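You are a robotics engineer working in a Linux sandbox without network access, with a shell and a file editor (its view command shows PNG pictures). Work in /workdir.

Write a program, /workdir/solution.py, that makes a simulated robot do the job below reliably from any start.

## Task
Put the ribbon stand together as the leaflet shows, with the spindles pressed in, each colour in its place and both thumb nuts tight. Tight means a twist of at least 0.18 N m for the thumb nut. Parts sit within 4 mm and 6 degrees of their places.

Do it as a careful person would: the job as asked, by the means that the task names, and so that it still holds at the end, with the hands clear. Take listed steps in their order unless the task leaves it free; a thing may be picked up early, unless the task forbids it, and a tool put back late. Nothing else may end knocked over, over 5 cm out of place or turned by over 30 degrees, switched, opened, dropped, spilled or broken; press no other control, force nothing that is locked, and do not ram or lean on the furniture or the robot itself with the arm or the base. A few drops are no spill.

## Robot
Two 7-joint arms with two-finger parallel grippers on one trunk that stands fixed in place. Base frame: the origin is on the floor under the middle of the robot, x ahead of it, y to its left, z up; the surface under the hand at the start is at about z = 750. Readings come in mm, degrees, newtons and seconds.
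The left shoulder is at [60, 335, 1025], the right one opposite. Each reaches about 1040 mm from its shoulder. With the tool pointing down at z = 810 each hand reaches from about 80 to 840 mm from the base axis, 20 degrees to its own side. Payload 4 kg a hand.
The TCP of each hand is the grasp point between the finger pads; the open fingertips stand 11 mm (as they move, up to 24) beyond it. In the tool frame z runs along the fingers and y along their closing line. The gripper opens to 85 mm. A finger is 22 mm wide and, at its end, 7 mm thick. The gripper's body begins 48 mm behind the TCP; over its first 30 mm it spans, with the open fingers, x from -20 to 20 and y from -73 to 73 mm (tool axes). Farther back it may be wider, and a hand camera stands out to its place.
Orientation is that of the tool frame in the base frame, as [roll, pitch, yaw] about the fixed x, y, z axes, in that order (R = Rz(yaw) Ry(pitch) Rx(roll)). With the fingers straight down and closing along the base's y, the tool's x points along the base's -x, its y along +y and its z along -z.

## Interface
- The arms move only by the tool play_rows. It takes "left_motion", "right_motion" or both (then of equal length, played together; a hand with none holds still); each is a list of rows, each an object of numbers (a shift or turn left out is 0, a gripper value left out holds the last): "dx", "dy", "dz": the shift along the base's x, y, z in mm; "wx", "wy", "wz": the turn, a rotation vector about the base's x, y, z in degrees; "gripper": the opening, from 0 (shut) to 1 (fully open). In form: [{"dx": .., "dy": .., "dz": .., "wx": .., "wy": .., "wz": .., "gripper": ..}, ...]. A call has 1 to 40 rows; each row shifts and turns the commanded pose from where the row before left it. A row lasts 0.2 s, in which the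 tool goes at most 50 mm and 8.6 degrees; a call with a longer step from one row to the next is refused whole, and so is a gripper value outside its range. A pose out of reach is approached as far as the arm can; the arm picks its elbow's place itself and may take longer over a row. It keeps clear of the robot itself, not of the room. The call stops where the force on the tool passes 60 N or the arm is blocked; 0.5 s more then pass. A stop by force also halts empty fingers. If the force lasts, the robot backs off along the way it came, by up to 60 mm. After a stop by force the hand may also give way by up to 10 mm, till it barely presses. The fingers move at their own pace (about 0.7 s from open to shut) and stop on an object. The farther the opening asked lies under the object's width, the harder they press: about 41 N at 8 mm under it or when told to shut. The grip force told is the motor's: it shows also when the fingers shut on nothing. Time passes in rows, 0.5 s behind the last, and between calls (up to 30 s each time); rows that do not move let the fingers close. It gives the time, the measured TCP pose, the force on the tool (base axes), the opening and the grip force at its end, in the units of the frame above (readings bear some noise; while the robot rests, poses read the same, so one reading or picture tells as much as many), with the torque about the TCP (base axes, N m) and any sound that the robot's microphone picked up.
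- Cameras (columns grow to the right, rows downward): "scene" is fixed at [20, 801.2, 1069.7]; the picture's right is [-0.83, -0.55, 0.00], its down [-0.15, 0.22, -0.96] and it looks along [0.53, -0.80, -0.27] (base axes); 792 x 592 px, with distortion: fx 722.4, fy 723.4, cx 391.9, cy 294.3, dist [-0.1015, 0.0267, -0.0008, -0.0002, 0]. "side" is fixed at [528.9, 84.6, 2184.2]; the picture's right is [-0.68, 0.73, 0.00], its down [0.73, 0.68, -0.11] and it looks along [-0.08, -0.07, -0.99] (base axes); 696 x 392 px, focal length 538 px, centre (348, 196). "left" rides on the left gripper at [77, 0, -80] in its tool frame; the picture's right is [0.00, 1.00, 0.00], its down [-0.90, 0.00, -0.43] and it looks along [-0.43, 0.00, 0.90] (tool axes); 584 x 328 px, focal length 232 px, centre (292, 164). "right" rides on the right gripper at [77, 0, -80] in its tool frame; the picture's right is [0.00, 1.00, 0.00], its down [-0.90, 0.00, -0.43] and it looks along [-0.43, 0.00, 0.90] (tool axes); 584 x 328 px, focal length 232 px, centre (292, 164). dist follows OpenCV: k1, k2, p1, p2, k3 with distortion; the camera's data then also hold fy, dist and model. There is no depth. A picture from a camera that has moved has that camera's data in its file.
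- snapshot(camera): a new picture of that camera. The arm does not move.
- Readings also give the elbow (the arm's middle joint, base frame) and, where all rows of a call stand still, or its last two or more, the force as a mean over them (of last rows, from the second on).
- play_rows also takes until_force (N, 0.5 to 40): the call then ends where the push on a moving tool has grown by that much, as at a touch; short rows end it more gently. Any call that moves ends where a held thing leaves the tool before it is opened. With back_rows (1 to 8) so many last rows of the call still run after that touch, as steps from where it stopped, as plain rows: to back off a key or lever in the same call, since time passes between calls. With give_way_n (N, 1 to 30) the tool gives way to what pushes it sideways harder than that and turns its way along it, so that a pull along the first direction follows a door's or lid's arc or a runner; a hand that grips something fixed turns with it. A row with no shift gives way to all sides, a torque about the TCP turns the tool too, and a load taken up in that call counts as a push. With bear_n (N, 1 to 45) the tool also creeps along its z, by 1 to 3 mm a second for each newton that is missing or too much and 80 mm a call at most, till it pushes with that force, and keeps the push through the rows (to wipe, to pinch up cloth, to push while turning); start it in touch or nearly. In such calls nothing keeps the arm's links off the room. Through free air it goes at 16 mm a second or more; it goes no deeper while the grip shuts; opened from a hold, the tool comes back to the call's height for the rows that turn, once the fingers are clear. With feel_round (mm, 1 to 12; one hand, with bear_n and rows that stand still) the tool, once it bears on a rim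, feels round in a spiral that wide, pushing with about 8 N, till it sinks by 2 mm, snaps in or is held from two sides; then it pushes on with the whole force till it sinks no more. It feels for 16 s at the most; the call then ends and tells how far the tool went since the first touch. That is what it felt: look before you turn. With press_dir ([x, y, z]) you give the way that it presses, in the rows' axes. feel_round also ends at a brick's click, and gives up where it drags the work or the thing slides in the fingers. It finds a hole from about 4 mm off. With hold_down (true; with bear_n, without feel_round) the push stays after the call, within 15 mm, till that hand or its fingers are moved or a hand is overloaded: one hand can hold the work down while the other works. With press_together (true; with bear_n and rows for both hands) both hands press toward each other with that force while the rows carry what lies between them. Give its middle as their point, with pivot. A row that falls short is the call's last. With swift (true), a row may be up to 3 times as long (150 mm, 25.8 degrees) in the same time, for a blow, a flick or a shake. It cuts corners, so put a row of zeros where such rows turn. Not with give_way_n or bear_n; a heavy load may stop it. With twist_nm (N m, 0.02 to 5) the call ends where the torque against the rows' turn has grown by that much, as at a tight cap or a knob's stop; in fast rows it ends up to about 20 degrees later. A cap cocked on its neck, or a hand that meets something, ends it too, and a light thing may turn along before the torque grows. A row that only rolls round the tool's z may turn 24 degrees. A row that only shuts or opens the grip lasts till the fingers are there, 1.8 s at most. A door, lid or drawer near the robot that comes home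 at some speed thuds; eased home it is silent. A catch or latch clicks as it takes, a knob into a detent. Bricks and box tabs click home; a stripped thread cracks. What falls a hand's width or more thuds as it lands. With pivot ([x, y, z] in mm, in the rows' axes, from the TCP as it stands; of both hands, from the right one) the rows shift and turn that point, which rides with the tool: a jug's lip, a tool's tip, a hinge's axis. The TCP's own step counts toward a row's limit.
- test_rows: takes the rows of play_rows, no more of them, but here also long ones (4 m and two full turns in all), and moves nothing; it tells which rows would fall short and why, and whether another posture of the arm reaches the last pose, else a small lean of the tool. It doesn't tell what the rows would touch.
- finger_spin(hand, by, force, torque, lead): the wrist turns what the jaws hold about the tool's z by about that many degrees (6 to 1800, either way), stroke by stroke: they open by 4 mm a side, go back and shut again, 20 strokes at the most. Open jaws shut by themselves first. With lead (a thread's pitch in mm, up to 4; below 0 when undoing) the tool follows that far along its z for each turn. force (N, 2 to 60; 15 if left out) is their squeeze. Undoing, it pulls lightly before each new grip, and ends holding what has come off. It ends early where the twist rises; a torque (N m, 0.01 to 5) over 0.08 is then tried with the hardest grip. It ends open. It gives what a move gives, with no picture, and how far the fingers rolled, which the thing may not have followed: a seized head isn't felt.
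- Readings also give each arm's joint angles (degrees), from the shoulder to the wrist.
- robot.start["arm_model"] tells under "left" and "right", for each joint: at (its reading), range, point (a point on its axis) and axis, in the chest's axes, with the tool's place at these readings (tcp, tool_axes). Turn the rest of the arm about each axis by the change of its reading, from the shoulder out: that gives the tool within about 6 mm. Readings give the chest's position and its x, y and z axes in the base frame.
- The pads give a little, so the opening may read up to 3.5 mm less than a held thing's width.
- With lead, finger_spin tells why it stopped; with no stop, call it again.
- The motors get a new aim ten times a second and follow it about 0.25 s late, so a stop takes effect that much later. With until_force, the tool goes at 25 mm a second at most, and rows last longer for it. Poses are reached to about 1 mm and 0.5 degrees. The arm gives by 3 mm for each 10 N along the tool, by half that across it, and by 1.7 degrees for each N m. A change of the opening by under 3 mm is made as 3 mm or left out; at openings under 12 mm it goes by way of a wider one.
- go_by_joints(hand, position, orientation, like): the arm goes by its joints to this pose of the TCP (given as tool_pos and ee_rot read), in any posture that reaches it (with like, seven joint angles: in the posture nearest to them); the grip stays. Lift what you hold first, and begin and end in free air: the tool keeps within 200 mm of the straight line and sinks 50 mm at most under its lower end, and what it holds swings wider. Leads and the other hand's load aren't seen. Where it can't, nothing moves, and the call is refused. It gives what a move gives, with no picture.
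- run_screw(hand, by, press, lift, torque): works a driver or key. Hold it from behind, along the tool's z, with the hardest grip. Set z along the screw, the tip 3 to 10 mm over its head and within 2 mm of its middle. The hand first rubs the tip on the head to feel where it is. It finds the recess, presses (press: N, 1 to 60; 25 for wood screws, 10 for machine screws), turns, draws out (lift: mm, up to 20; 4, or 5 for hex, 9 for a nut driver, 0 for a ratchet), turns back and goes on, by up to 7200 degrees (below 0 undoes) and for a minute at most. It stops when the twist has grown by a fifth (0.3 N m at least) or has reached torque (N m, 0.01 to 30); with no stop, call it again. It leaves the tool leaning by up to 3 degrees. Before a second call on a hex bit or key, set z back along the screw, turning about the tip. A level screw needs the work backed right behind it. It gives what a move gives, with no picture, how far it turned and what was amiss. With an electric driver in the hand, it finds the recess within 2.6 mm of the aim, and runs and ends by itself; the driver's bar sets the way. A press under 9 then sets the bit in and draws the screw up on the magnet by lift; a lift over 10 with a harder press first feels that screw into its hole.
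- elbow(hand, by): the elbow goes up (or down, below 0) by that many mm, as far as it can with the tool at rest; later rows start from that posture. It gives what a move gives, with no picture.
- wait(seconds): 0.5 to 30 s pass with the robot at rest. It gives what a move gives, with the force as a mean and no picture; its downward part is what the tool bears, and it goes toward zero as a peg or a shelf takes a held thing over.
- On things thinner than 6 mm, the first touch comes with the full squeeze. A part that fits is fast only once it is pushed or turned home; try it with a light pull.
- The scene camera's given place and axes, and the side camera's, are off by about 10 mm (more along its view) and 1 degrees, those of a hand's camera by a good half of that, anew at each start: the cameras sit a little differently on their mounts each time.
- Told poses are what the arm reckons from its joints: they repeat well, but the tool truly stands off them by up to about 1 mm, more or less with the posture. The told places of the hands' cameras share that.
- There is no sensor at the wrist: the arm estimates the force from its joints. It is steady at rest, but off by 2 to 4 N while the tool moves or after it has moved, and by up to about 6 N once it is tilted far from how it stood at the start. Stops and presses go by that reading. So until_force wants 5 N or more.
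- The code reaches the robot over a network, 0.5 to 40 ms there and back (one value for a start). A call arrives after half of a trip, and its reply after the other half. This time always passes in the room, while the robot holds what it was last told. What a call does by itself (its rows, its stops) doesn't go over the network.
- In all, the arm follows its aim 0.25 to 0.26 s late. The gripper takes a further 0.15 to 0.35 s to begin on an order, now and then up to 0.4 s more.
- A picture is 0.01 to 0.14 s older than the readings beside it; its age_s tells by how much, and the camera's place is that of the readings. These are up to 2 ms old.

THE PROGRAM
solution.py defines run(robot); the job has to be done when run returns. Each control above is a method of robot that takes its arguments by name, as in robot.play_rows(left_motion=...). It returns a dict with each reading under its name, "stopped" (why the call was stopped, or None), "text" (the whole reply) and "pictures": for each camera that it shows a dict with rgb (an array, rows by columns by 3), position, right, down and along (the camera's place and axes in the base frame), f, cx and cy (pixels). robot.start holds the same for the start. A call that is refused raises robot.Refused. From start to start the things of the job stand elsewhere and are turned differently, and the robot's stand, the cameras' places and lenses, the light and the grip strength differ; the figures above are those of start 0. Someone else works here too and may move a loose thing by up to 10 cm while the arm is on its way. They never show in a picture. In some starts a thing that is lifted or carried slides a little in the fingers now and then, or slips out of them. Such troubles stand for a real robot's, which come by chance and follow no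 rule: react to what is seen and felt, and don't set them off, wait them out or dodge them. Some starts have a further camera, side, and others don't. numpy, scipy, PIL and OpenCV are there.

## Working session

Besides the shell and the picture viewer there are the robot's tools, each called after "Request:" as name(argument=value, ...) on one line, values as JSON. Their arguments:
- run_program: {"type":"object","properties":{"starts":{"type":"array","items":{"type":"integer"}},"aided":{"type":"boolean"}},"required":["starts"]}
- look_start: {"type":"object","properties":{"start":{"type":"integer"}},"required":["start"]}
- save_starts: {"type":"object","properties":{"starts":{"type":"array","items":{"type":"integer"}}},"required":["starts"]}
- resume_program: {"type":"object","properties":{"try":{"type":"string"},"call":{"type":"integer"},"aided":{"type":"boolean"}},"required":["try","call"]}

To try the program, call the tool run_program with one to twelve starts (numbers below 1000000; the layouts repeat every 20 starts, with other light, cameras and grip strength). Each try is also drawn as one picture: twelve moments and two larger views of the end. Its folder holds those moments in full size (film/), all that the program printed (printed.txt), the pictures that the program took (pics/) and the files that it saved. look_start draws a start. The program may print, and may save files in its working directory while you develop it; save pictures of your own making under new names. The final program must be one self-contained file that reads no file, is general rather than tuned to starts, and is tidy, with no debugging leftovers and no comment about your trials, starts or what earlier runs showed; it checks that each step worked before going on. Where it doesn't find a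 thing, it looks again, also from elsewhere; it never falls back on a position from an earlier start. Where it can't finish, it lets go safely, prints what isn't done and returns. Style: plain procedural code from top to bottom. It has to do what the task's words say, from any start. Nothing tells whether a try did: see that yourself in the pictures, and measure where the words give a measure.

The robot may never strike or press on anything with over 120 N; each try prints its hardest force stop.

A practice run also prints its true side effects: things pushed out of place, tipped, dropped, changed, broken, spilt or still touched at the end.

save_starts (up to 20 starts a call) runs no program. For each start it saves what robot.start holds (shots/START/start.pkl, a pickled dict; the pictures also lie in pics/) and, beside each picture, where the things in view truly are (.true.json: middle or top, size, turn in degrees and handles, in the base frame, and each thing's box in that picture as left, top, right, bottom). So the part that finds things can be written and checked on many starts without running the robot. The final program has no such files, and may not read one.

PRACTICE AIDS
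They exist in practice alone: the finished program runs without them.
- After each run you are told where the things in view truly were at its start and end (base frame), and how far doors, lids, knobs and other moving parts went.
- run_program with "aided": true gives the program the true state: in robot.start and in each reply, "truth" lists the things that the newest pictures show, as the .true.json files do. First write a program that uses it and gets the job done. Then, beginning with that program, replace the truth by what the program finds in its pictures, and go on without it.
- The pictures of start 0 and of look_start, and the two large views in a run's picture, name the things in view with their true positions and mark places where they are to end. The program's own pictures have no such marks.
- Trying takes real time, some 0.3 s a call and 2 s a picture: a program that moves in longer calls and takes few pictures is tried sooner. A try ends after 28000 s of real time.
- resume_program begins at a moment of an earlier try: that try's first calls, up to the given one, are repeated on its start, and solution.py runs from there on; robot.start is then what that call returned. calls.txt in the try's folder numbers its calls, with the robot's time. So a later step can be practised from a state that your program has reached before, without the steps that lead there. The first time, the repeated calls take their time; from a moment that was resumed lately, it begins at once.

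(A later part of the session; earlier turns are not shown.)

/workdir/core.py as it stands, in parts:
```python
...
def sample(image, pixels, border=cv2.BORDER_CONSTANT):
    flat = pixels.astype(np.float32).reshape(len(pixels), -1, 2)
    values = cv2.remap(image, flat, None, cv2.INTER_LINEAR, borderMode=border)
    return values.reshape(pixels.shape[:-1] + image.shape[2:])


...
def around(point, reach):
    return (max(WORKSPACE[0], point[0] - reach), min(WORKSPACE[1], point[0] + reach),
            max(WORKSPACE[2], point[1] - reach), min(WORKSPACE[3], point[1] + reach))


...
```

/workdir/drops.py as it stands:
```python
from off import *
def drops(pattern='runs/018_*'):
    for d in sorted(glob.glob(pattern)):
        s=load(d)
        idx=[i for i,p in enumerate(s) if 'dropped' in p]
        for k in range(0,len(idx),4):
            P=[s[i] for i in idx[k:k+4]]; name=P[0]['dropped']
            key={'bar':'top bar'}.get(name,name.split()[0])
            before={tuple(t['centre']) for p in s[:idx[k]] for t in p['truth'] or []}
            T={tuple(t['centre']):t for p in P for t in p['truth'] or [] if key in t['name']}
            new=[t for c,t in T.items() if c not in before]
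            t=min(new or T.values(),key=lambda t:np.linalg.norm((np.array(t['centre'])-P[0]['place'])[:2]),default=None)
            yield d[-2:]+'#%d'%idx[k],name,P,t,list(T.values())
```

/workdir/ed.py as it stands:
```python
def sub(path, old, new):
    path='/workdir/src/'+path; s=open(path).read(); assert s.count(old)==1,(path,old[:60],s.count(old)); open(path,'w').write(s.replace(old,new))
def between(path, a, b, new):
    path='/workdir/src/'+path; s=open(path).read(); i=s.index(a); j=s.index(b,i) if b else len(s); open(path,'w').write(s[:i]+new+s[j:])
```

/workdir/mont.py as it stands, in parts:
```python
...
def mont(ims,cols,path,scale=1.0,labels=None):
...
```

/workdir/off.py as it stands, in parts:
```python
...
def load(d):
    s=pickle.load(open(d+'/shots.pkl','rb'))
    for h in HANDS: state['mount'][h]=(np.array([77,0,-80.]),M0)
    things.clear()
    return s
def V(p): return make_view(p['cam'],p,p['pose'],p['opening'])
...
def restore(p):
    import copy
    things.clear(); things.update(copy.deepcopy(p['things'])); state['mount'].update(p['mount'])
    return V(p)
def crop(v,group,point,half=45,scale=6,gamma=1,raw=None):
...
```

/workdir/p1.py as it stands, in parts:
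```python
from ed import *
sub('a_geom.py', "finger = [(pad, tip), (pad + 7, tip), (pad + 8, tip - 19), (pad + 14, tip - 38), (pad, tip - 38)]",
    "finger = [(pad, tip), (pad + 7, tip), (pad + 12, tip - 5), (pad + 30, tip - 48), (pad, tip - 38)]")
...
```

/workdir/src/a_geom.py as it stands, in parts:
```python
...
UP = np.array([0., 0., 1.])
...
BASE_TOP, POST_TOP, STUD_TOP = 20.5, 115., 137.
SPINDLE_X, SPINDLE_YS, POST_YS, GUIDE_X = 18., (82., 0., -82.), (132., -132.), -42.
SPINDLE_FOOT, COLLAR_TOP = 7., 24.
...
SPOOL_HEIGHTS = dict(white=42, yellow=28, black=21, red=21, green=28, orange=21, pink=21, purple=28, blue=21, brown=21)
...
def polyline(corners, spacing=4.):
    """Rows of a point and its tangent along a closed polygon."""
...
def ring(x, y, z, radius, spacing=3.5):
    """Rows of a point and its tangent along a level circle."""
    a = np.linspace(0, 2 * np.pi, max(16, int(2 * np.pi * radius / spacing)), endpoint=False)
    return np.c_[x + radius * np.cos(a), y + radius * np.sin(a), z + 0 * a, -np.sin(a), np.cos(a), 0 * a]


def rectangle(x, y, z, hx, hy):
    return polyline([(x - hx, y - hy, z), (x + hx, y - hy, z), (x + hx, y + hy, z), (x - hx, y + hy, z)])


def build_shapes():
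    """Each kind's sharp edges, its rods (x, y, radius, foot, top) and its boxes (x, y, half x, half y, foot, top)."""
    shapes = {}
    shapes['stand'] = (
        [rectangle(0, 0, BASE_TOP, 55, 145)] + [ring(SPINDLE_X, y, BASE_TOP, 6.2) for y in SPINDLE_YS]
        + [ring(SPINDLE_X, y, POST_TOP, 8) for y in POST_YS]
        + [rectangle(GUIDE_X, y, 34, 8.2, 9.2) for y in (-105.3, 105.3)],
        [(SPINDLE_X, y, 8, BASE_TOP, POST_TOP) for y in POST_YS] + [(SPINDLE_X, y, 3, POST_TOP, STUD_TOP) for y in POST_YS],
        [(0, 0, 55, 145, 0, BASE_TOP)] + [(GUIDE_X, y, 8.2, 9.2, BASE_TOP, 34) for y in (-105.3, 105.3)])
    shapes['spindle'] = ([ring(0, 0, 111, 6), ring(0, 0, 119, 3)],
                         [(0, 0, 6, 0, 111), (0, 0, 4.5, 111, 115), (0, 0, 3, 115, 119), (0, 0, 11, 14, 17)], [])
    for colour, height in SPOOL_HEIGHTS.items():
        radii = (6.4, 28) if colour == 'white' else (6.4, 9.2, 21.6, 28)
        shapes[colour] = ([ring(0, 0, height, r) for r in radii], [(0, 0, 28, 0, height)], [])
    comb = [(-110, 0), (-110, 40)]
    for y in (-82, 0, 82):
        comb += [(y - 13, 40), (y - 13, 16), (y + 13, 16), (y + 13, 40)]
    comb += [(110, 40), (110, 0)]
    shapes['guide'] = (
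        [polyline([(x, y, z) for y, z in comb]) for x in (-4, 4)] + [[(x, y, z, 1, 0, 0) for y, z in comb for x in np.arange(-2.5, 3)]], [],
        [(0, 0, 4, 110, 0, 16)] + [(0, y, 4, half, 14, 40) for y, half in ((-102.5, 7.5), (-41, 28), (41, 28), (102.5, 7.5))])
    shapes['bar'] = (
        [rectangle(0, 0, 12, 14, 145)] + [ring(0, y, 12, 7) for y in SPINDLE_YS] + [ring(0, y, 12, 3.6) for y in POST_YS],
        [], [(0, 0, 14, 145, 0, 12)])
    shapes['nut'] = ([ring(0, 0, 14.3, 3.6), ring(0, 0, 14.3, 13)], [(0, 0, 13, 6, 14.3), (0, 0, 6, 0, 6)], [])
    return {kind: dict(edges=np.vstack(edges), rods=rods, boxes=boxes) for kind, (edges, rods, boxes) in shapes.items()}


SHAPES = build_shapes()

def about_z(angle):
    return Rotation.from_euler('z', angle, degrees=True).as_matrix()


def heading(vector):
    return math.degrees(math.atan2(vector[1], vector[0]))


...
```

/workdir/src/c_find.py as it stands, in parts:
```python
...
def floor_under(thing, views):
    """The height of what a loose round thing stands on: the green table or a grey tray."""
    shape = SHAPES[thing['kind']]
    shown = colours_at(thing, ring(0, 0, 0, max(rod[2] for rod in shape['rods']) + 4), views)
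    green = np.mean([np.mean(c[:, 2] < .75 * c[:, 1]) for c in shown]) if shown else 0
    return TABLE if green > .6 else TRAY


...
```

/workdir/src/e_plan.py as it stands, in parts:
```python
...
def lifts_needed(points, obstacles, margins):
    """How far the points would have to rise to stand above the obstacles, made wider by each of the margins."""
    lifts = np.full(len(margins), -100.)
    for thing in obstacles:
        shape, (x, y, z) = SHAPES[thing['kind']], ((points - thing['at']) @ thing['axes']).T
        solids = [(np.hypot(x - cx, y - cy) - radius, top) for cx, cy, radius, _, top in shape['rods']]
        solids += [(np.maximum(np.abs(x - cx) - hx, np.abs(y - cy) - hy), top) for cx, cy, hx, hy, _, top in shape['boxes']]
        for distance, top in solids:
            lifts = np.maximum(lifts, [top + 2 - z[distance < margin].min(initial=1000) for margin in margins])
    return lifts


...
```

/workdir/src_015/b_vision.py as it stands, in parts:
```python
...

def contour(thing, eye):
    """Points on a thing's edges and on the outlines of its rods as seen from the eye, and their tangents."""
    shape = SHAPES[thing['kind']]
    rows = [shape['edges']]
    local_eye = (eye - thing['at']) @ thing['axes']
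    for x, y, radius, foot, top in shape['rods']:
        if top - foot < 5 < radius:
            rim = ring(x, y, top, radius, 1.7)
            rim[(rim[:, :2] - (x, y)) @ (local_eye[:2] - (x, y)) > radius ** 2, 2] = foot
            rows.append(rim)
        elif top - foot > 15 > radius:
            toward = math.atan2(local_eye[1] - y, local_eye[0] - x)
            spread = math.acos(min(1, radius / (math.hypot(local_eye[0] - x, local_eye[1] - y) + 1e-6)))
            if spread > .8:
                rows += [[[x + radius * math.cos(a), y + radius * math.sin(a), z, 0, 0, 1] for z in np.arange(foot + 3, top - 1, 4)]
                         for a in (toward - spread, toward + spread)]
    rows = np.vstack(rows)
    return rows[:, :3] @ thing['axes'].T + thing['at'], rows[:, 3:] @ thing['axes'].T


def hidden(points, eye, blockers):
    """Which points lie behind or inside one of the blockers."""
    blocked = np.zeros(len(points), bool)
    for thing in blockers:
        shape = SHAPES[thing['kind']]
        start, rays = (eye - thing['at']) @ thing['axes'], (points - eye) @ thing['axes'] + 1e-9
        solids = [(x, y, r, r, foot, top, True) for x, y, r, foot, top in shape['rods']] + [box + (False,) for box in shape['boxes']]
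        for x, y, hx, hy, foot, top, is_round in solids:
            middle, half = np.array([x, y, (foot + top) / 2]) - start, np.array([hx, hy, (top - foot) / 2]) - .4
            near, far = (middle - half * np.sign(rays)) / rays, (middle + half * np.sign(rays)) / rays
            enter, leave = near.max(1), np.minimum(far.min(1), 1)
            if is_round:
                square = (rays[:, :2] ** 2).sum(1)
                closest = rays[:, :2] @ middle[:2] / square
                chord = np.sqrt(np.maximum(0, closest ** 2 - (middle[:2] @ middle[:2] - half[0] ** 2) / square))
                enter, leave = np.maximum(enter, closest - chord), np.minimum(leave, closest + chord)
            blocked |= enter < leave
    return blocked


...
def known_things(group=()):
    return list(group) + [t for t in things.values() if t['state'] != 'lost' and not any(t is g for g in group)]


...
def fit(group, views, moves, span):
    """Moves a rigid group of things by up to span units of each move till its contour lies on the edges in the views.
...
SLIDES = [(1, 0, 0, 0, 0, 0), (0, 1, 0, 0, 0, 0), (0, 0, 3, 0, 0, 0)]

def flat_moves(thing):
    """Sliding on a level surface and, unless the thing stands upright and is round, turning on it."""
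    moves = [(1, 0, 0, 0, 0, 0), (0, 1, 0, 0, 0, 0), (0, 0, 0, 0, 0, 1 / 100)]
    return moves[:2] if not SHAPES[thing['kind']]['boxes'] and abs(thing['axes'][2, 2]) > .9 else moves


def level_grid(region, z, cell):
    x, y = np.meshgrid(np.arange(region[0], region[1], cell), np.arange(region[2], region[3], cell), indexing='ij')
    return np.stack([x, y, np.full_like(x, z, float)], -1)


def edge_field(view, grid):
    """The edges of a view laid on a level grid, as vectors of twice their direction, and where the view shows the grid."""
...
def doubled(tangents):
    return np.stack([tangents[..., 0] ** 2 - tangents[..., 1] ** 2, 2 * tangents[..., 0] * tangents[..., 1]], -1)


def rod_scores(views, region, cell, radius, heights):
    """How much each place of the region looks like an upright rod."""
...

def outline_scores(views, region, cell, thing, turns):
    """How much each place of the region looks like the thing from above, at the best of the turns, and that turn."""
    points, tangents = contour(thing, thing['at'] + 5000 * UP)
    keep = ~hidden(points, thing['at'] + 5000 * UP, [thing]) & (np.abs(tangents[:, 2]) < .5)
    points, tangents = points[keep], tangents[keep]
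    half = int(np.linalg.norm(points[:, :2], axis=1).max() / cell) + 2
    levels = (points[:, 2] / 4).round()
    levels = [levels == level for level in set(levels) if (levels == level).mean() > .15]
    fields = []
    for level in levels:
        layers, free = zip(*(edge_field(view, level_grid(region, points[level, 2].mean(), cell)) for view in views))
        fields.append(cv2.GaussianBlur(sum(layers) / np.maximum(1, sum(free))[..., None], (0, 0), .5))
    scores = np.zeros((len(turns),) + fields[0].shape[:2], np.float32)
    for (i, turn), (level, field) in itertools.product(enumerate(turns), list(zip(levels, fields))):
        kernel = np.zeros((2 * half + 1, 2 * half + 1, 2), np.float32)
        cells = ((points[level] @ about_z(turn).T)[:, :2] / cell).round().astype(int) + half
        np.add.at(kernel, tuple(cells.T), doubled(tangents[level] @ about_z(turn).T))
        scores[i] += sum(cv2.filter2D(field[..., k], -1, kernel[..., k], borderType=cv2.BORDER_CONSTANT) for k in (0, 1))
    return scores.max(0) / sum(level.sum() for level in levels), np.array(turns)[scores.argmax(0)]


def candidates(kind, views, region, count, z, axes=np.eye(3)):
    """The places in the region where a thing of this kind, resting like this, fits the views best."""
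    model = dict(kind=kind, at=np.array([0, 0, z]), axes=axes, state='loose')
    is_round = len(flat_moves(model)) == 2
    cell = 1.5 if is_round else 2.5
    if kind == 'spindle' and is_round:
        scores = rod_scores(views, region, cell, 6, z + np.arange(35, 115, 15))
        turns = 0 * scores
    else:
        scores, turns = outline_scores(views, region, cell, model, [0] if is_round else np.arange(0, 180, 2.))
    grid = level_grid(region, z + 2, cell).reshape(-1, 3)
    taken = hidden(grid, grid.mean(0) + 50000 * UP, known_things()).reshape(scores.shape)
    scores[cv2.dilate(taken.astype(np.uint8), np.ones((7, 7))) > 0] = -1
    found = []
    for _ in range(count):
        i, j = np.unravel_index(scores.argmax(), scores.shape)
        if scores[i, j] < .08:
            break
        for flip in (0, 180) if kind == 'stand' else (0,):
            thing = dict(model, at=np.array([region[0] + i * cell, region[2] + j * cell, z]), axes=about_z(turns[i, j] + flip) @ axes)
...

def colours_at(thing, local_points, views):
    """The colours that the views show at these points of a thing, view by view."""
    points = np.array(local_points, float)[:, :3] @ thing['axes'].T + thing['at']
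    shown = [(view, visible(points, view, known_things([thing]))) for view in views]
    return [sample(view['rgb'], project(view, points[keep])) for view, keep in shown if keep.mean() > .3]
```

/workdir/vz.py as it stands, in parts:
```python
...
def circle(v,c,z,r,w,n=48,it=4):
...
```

View /workdir/v/a.png

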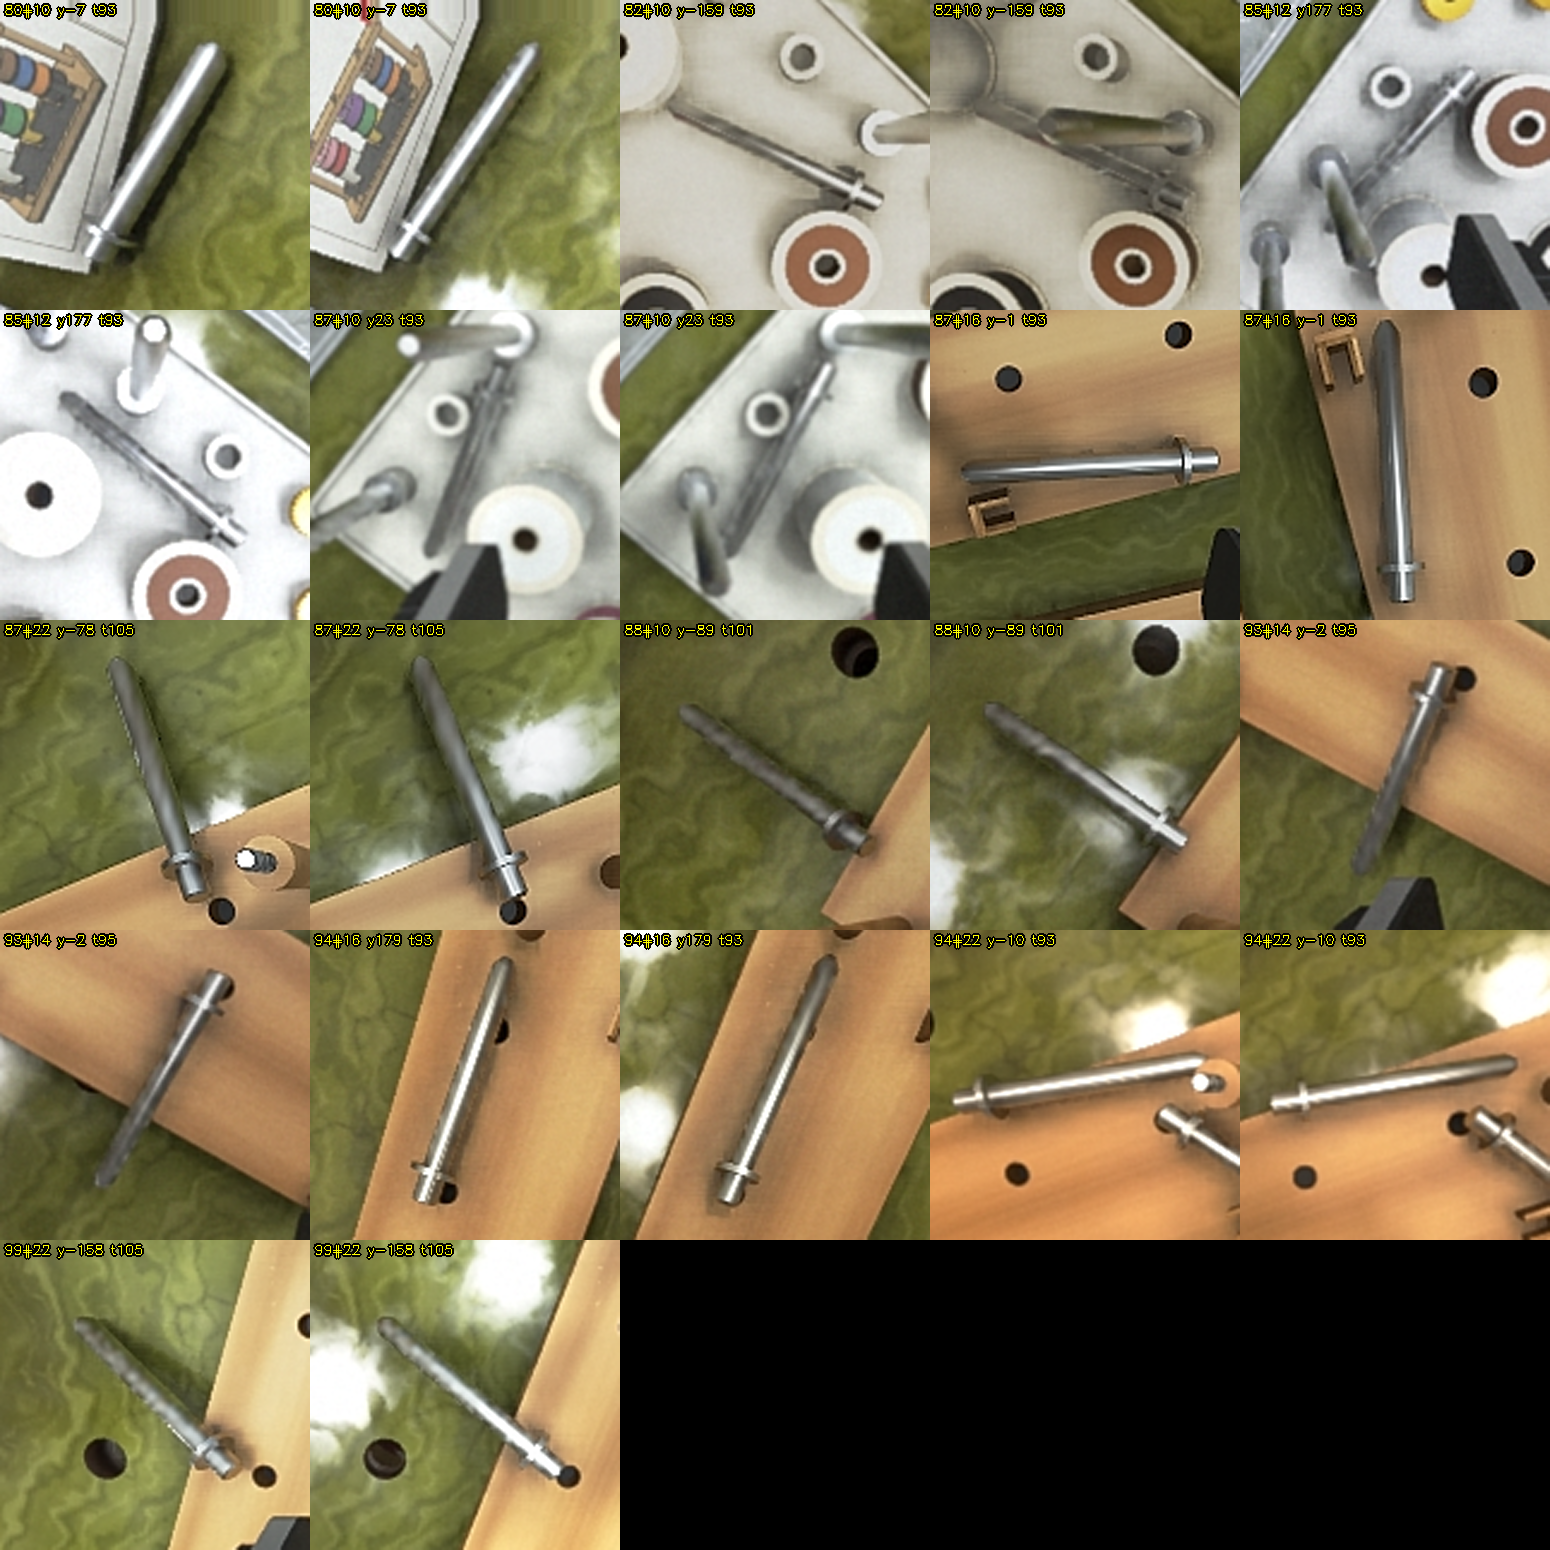

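```bash
cd /workdir && cp -r src src_017 && python3 - <<'E'
from ed import *
between('a_geom.py','def build_shapes():','SHAPES = build_shapes()','''def shape(edges, rods=(), boxes=(), flanks=(), rims=()):
    """A kind of thing. Its bulk is rods (x, y, radius, foot, top) and boxes (x, y, half x, half y, foot, top). What shows
    of it is sharp edges, round flanks (x, y, radius at the foot and at the top, foot, top) and thin rims (radius, foot, top)."""
    return dict(edges=np.vstack(edges), rods=rods, boxes=boxes, flanks=flanks, rims=rims)


def build_shapes():
    posts = [(SPINDLE_X, y, radius, foot, top) for y in POST_YS for radius, foot, top in ((8, BASE_TOP, POST_TOP), (3, POST_TOP, STUD_TOP))]
    comb = [(-110, 0), (-110, 40)]
    for y in (-82, 0, 82):
        comb += [(y - 13, 40), (y - 13, 16), (y + 13, 16), (y + 13, 40)]
    comb += [(110, 40), (110, 0)]
    shapes = dict(
        stand=shape([rectangle(0, 0, BASE_TOP, 55, 145)] + [ring(SPINDLE_X, y, BASE_TOP, 6.2) for y in SPINDLE_YS]
                    + [ring(SPINDLE_X, y, POST_TOP, 8) for y in POST_YS] + [rectangle(GUIDE_X, y, 34, 8.2, 9.2) for y in CHANNEL_YS],
                    rods=posts, boxes=[(0, 0, 55, 145, 0, BASE_TOP)] + [(GUIDE_X, y, 8.2, 9.2, BASE_TOP, 34) for y in CHANNEL_YS],
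                    flanks=[(x, y, radius, radius, foot, top) for x, y, radius, foot, top in posts]),
        spindle=shape([ring(0, 0, 0, 6), ring(0, 0, 119, 3)],
                      rods=[(0, 0, 6, 0, 110), (0, 0, 4.5, 110, 114), (0, 0, 3, 114, 119), (0, 0, 11, 14, 17)],
                      flanks=[(0, 0, 6, 6, 0, 14), (0, 0, 6, 6, 17, 110), (0, 0, 6, 3, 110, 119)], rims=[(11, 14, 17)]),
        guide=shape([polyline([(x, y, z) for y, z in comb]) for x in (-4, 4)]
                    + [[(x, y, z, 1, 0, 0) for y, z in comb for x in np.arange(-2.5, 3)]],
                    boxes=[(0, 0, 4, 110, 0, 16)] + [(0, y, 4, half, 14, 40) for y, half in ((-102.5, 7.5), (-41, 28), (41, 28), (102.5, 7.5))]),
        bar=shape([rectangle(0, 0, 12, 14, 145)] + [ring(0, y, 12, 7) for y in SPINDLE_YS] + [ring(0, y, 12, 3.6) for y in POST_YS],
                  boxes=[(0, 0, 14, 145, 0, 12)]),
        nut=shape([ring(0, 0, 14.3, 3.6), ring(0, 0, 14.3, 13)], rods=[(0, 0, 13, 6, 14.3), (0, 0, 6, 0, 6)]),
        cup=shape([ring(0, 0, 14, 10)], rods=[(0, 0, 10, 0, 14)]))
    for colour, height in SPOOL_HEIGHTS.items():
        radii = (6.4, 28) if colour == 'white' else (6.4, 9.2, 21.6, 28)
        shapes[colour] = shape([ring(0, 0, height, radius) for radius in radii], rods=[(0, 0, 28, 0, height)])
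    return shapes


''')
sub('a_geom.py',"SPINDLE_X, SPINDLE_YS, POST_YS, GUIDE_X = 18., (82., 0., -82.), (132., -132.), -42.","SPINDLE_X, SPINDLE_YS, POST_YS, GUIDE_X, CHANNEL_YS = 18., (82., 0., -82.), (132., -132.), -42., (105.3, -105.3)")
between('b_vision.py','def contour(thing, eye):','def hidden(','''def contour(thing, eye):
    """Points on a thing's edges and round outlines as seen from the eye, and their tangents."""
    form, eye = SHAPES[thing['kind']], (eye - thing['at']) @ thing['axes']
    rows = [form['edges']]
    for radius, foot, top in form['rims']:
        rim = ring(0, 0, top, radius, 1.7)
        rim[(rim[:, :2] @ eye[:2] > radius ** 2) == (eye[2] > top), 2] = foot
        rows.append(rim)
    for x, y, foot_radius, top_radius, foot, top in form['flanks']:
        slope, toward = (top_radius - foot_radius) / (top - foot), math.atan2(eye[1] - y, eye[0] - x)
        spread = math.acos(np.clip((foot_radius + slope * (eye[2] - foot)) / (math.hypot(eye[0] - x, eye[1] - y) + 1e-6), -1, 1))
        if .8 < spread < 2.6:
            rises = np.linspace(1.5, top - foot - 1.5, max(5, int((top - foot) / 4)))[:, None]
            for a in (toward - spread, toward + spread):
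                outward = np.array([math.cos(a), math.sin(a), 0])
                rows.append(np.hstack([[x, y, foot] + outward * foot_radius + rises * (UP + slope * outward), 0 * rises + UP + slope * outward]))
        elif slope:
            rows.append(ring(x, y, foot, foot_radius))
    rows = np.vstack(rows)
    return rows[:, :3] @ thing['axes'].T + thing['at'], rows[:, 3:] @ thing['axes'].T


''')
E
sed -i 's/shape = SHAPES\[/form = SHAPES[/; s/shape, (x, y, z) = SHAPES/form, (x, y, z) = SHAPES/; s/ shape\[/ form[/g' src/b_vision.py src/c_find.py src/e_plan.py && ./build.sh && cat > t58.py <<'E'
from drops import *
ims=[];lab=[]
def lying(c,h,tilt):
    A=about_z(h)@Rotation.from_euler('y',tilt,degrees=True).as_matrix()
    return dict(kind='spindle',at=c-A[:,2]*59.5,axes=A,state='loose',name='x')
def five(t): return [(1,0,0,0,0,0),(0,1,0,0,0,0),(0,0,1,0,0,0),np.r_[0,0,0,t['axes'][:,0]/100],np.r_[0,0,0,t['axes'][:,1]/100]]
out={}
for tag,name,P,t,T in drops():
    if 'spindle' in name and t['tilt']>10:
        restore(P[0]); vs=[V(p) for p in P]; c=np.array(t['centre'])
        best=max((fit([x],vs,SLIDES[:2],0)[0],h) for h in range(0,360,2) for x in [lying(c,h,t['tilt'])])
        x=lying(c,best[1],t['tilt']); fit([x],vs,five(x),0); q=fit([x],vs,five(x),0)
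        f=lying(c,best[1]+180,180-t['tilt']); fit([f],vs,five(f),0); qf=fit([f],vs,five(f),0)
        if qf[0]>q[0]: x,q,qf=f,qf,q
        print(tag,q,round(qf[0],2),(x['at']+x['axes'][:,2]*59.5-c),round(heading(x['axes'][:,2])),round(np.degrees(np.arccos(x['axes'][2,2])),1),t['tilt'])
        out[tag]=x
        if tag in('87#16','94#16'):
            for k in (0,1):
              for z in (10,110):
                ims.append(crop(vs[k],[x],x['at']+x['axes'][:,2]*z,half=20,scale=9,raw=P[k]['rgb'])); lab.append(tag)
pickle.dump(out,open('lying.pkl','wb'))
mont(ims,4,'v/a.png',1,lab)
E
python3 t58.py
```

```text
80#10 (0.6524572497936952, 325) 0.46 [ 0.62 -0.15 -0.93] -100 92.9 93
82#10 (0.557182688116938, 410) 0.45 [0.7  0.96 0.94] 106 91.7 93
85#12 (0.5977389555334187, 435) 0.49 [-1.75 -0.56 -2.01] 87 94.0 93
87#10 (0.5155565251782138, 430) 0.37 [-0.33  0.07 -1.73] 106 93.5 93
87#16 (0.6838401716188299, 469) 0.48 [-0.34 -0.63 -1.3 ] 79 93.0 93
87#22 (0.585148925648607, 480) 0.35 [-0.7  -0.28 -0.98] 0 105.4 105
88#10 (0.4987441826508721, 475) 0.33 [ 0.24  0.8  -1.46] -2 102.0 101
93#14 (0.6053597486744019, 467) 0.4 [-1.38 -0.15 -1.06] 81 94.8 95
94#16 (0.7321297557870551, 469) 0.46 [-0.02 -0.25 -0.14] -91 93.2 93
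94#22 (0.5802921492386773, 450) 0.43 [ 1.09  0.21 -1.26] -100 92.2 93
99#22 (0.5713570031012133, 479) 0.38 [-0.21 -0.85  0.39] -19 105.6 105
```

View /workdir/v/a.png

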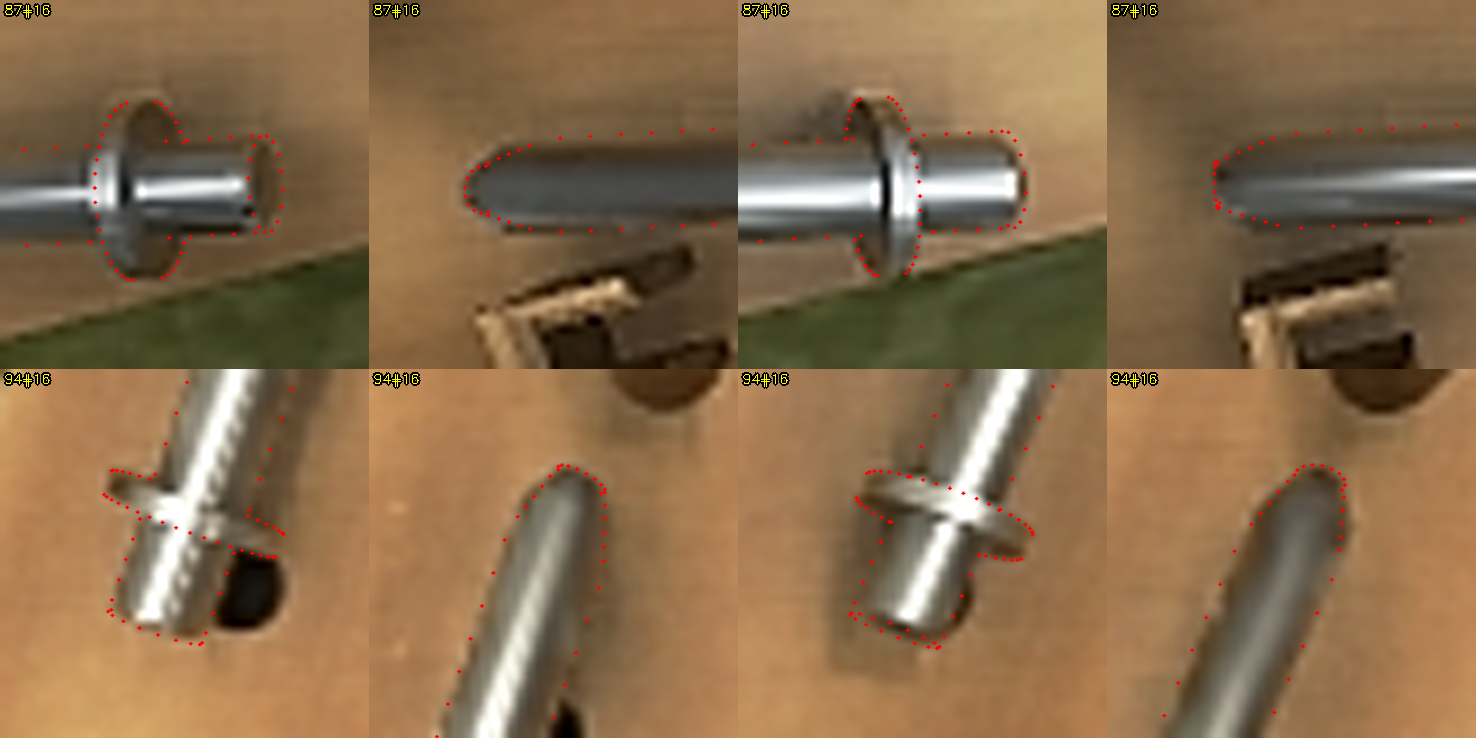

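```bash
cd /workdir && python3 - <<'E'
from ed import *
sub('a_geom.py','''def heading(vector):''','''def tipped(angle):
    """The axes of a thing whose top is tipped toward x by this angle."""
    return Rotation.from_euler('y', angle, degrees=True).as_matrix()


def tilt_of(thing):
    return math.degrees(math.acos(np.clip(thing['axes'][2, 2], -1, 1)))


def height_of(kind):
    return SHAPES[kind]['edges'][:, 2].max()


def middle_of(thing):
    return thing['at'] + thing['axes'][:, 2] * height_of(thing['kind']) / 2


def is_long(thing):
    return bool(SHAPES[thing['kind']]['boxes'])


def heading(vector):''')
between('b_vision.py','def flat_moves(thing):','def level_grid(','''def turn_about(thing, axis, point):
    """The move that turns a thing about an axis through a point, so that its ends go about 1 mm."""
    size = max(25, np.linalg.norm(SHAPES[thing['kind']]['edges'][:, :3] @ thing['axes'].T + thing['at'] - point, axis=1).max())
    return np.r_[np.cross(axis, thing['at'] - point), axis] / size


def flat_moves(thing):
    """Sliding on a level surface and, unless the thing stands upright and is round, turning on it."""
    return SLIDES[:2] + [turn_about(thing, UP, middle_of(thing))] * (is_long(thing) or tilt_of(thing) > 3)


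def fit_freely(thing, views, span):
    """Fits a round thing that may lie at any height and tilt, and notes how well it fits."""
    for reach in (span, 0):
        tips = [turn_about(thing, axis, middle_of(thing)) for axis in thing['axes'].T[:2]]
        if reach:
            fit([thing], views, flat_moves(thing), reach / 2)
            fit([thing], views, [(0, 0, 1, 0, 0, 0)] + tips, reach)
        thing['quality'], thing['seen'] = fit([thing], views, SLIDES[:2] + [(0, 0, 1.5, 0, 0, 0)] + tips, 0)


''')
between('b_vision.py','def outline_scores(','def colours_at(','''def outline_scores(views, region, cell, thing, turns):
    """How much each place of the region looks like the thing from above, at the best of the turns, and that turn."""
    points, tangents = contour(thing, thing['at'] + 5000 * UP)
    level_part = np.linalg.norm(tangents[:, :2], axis=1)
    keep = ~hidden(points, thing['at'] + 5000 * UP, [thing]) & (level_part > .5)
    points, tangents = points[keep], tangents[keep] / level_part[keep, None]
    half = int(np.linalg.norm(points[:, :2], axis=1).max() / cell) + 2
    levels = (points[:, 2] / 6).round()
    levels = [levels == level for level in set(levels) if (levels == level).mean() > (.05 if tilt_of(thing) else .15)]
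    fields = []
    for level in levels:
        layers, free = zip(*(edge_field(view, level_grid(region, points[level, 2].mean(), cell)) for view in views))
        fields.append(cv2.GaussianBlur(sum(layers) / np.maximum(1, sum(free))[..., None], (0, 0), .5))
    scores = np.zeros((len(turns),) + fields[0].shape[:2], np.float32)
    for (i, turn), (level, field) in itertools.product(enumerate(turns), list(zip(levels, fields))):
        kernel = np.zeros((2 * half + 1, 2 * half + 1, 2), np.float32)
        cells = ((points[level] @ about_z(turn).T)[:, :2] / cell).round().astype(int) + half
        np.add.at(kernel, tuple(cells.T), doubled(tangents[level] @ about_z(turn).T))
        scores[i] += sum(cv2.filter2D(field[..., k], -1, kernel[..., k], borderType=cv2.BORDER_CONSTANT) for k in (0, 1))
    return scores.max(0) / sum(level.sum() for level in levels), np.array(turns)[scores.argmax(0)]


def candidates(kind, views, region, count, z, tilt=0):
    """The places in the region where a thing of this kind fits the views best: upright with its foot at the height z,
    or tilted with its middle there."""
    model = dict(kind=kind, at=z * UP - tipped(tilt)[:, 2] * height_of(kind) / 2 * (tilt > 0), axes=tipped(tilt), state='loose')
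    cell = 2.5 if is_long(model) else 2. if tilt else 1.5
    if kind == 'spindle' and not tilt:
        scores = rod_scores(views, region, cell, 6, z + np.arange(35, 115, 15))
        turns = 0 * scores
    else:
        turns = range(0, 180, 2) if is_long(model) else range(0, 360, 3 if kind == 'spindle' else 15) if tilt else [0]
        scores, turns = outline_scores(views, region, cell, model, turns)
    grid = level_grid(region, z + (12 if tilt else 2), cell).reshape(-1, 3)
    taken = hidden(grid, grid.mean(0) + 50000 * UP, known_things()).reshape(scores.shape)
    scores[cv2.dilate(taken.astype(np.uint8), np.ones((7, 7))) > 0] = -1
    found = []
    for _ in range(count):
        i, j = np.unravel_index(scores.argmax(), scores.shape)
        if scores[i, j] < .08:
            break
        for flip in (0, 180) if kind == 'stand' else (0,):
            turn = about_z(turns[i, j] + flip)
            thing = dict(model, at=turn @ model['at'] + [region[0] + i * cell, region[2] + j * cell, 0], axes=turn @ model['axes'])
            thing['score'] = float(scores[i, j])
            if tilt:
                fit_freely(thing, views, 8)
            else:
                thing['quality'], thing['seen'] = fit([thing], views, flat_moves(thing), 10 if kind in ('guide', 'spindle') else 4)
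            found.append(thing)
        cv2.circle(scores, (int(j), int(i)), int(18 / cell), -1, -1)
    return found


''')
E
./build.sh && cat > t59.py <<'E'
from drops import *
L=pickle.load(open('lying.pkl','rb'))
for tag,name,P,t,T in drops():
    if 'spindle' in name and t['tilt']>10:
        restore(P[0]); vs=[V(p) for p in P]; t0=time.time()
        res=[]
        for z,tilt in ((761,93),(770,103),(779,93),(772,80)):
            for x in candidates('spindle',vs,around(P[0]['place'],200),4,z,tilt):
                e=max(np.linalg.norm(x['at']-L[tag]['at']),np.linalg.norm(middle_of(x)-middle_of(L[tag])))
                res.append((x['quality'],x['seen'],x['score'],e,z,middle_of(x)))
        res.sort(key=lambda r:-r[0])
        good=[r for r in res if r[3]<3]; bad=[r for r in res if r[3]>8]
        f=lambda r:f"q{r[0]:.2f} n{r[1]} s{r[2]:.2f} e{r[3]:.0f} z{r[4]}"
        print(tag,f'{time.time()-t0:.0f}s','GOOD',len(good),[f(r) for r in good[:1]],'BAD',[f(r) for r in bad[:3]])
E
python3 t59.py
```

```text
80#10 10s GOOD 1 ['q0.65 n325 s0.46 e0 z761'] BAD ['q0.49 n172 s0.33 e102 z779', 'q0.48 n328 s0.44 e24 z770', 'q0.45 n312 s0.34 e31 z779']
82#10 10s GOOD 0 [] BAD ['q0.52 n275 s0.31 e141 z761', 'q0.44 n319 s0.33 e227 z761', 'q0.41 n319 s0.30 e229 z770']
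85#12 10s GOOD 0 [] BAD ['q0.54 n68 s0.29 e251 z779', 'q0.41 n341 s0.35 e221 z761', 'q0.41 n321 s0.32 e228 z770']
87#10 10s GOOD 1 ['q0.52 n431 s0.30 e0 z770'] BAD ['q0.40 n308 s0.33 e213 z761', 'q0.40 n258 s0.32 e223 z770', 'q0.40 n160 s0.34 e322 z779']
87#16 10s GOOD 1 ['q0.68 n469 s0.34 e0 z779'] BAD ['q0.62 n171 s0.31 e311 z761', 'q0.49 n287 s0.34 e132 z772', 'q0.43 n225 s0.34 e265 z772']
87#22 10s GOOD 0 [] BAD ['q0.67 n374 s0.32 e178 z779', 'q0.50 n239 s0.32 e218 z772', 'q0.50 n232 s0.33 e192 z772']
88#10 12s GOOD 0 [] BAD ['q0.53 n176 s0.30 e252 z770', 'q0.49 n296 s0.34 e169 z761', 'q0.47 n241 s0.32 e169 z772']
93#14 12s GOOD 0 [] BAD ['q0.50 n188 s0.31 e178 z772', 'q0.48 n190 s0.32 e176 z779', 'q0.45 n187 s0.34 e180 z761']
94#16 12s GOOD 1 ['q0.73 n469 s0.34 e0 z779'] BAD ['q0.54 n269 s0.35 e21 z772', 'q0.49 n222 s0.31 e192 z779', 'q0.47 n195 s0.36 e278 z761']
94#22 11s GOOD 0 [] BAD ['q0.53 n234 s0.35 e159 z779', 'q0.50 n233 s0.38 e167 z772', 'q0.46 n239 s0.36 e266 z772']
99#22 11s GOOD 0 [] BAD ['q0.55 n272 s0.33 e296 z761', 'q0.46 n230 s0.32 e133 z770', 'q0.46 n326 s0.33 e71 z770']
```

```bash
cd /workdir && cat > t60.py <<'E'
from drops import *
L=pickle.load(open('lying.pkl','rb'))
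def lying_rod_scores(views, region, cell, radius, z, turns):
    grid = level_grid(region, z, cell)
    fields = [edge_field(view, grid) for view in views]
    cells = (grid[..., 1::-1] - grid[0, 0, 1::-1]) / cell
    half = int(90 / cell)
    scores = []
    for turn in turns:
        along, across = about_z(turn).T[:2, :2]
        kernel = np.zeros((2 * half + 1, 2 * half + 1), np.float32)
        for steps, weight in ((np.arange(-45, 46), 1), (np.r_[-88:-62, 63:89], -PEN)):
            np.add.at(kernel, tuple((steps[:, None] * along / cell).round().astype(int).T + half), weight / len(steps))
        total = 0
        for field, _ in fields:
            edges = (field @ doubled(along)).astype(np.float32)
            pair = np.minimum(*(sample(edges, cells + s * across[::-1] * radius / cell) for s in (-1, 1)))
            total = total + cv2.dilate(np.maximum(0, pair), np.ones((DIL, DIL)))
        scores.append(cv2.filter2D(total / np.maximum(2.5, sum(free for _, free in fields)), -1, kernel, borderType=cv2.BORDER_CONSTANT))
    return np.max(scores, 0), np.array(turns)[np.argmax(scores, 0)]
import sys
ims=[];lab=[]
D=[d for d in drops() if 'spindle' in d[1] and d[3]['tilt']>10]
for cell,DIL,PEN in ((1.5,1,.8),(1.5,3,.8),(2,1,.8)):
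  out=[];t0=time.time()
  for tag,name,P,t,T in D:
        restore(P[0]); vs=[V(p) for p in P]; reg=around(P[0]['place'],200)
        S=np.max([lying_rod_scores(vs,reg,cell,6,z,range(0,180,4))[0] for z in (761,770,779)],0)
        g=level_grid(reg,0,cell); d=np.linalg.norm((g-middle_of(L[tag]))[...,:2],axis=2)
        s=S[d<18].max(); R=S.copy(); R[d<45]=0; n=0; top=R.max()
        while R.max()>s and n<30:
            i,j=np.unravel_index(R.argmax(),R.shape); cv2.circle(R,(int(j),int(i)),int(25/cell),-1,-1); n+=1
        out.append(f'{tag}:{s:.2f}/{top:.2f}#{n}')
  print(cell,DIL,PEN,f'{(time.time()-t0)/len(D):.1f}s',' '.join(out))
E
python3 t60.py
```

```text
1.5 1 0.8 1.2s 80#10:0.65/0.36#0 82#10:0.34/0.36#1 85#12:0.29/0.36#3 87#10:0.26/0.45#8 87#16:0.41/0.36#0 87#22:0.23/0.38#18 88#10:0.30/0.41#4 93#14:0.36/0.35#0 94#16:0.43/0.35#0 94#22:0.56/0.41#0 99#22:0.35/0.39#2
1.5 3 0.8 1.3s 80#10:0.73/0.49#0 82#10:0.52/0.48#0 85#12:0.47/0.49#1 87#10:0.42/0.56#4 87#16:0.58/0.48#0 87#22:0.43/0.54#6 88#10:0.47/0.50#1 93#14:0.55/0.46#0 94#16:0.60/0.47#0 94#22:0.63/0.59#0 99#22:0.55/0.55#1
2 1 0.8 0.8s 80#10:0.71/0.42#0 82#10:0.39/0.42#2 85#12:0.32/0.44#7 87#10:0.33/0.51#7 87#16:0.47/0.38#0 87#22:0.27/0.46#16 88#10:0.36/0.43#1 93#14:0.42/0.39#0 94#16:0.51/0.36#0 94#22:0.61/0.45#0 99#22:0.42/0.49#2
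```

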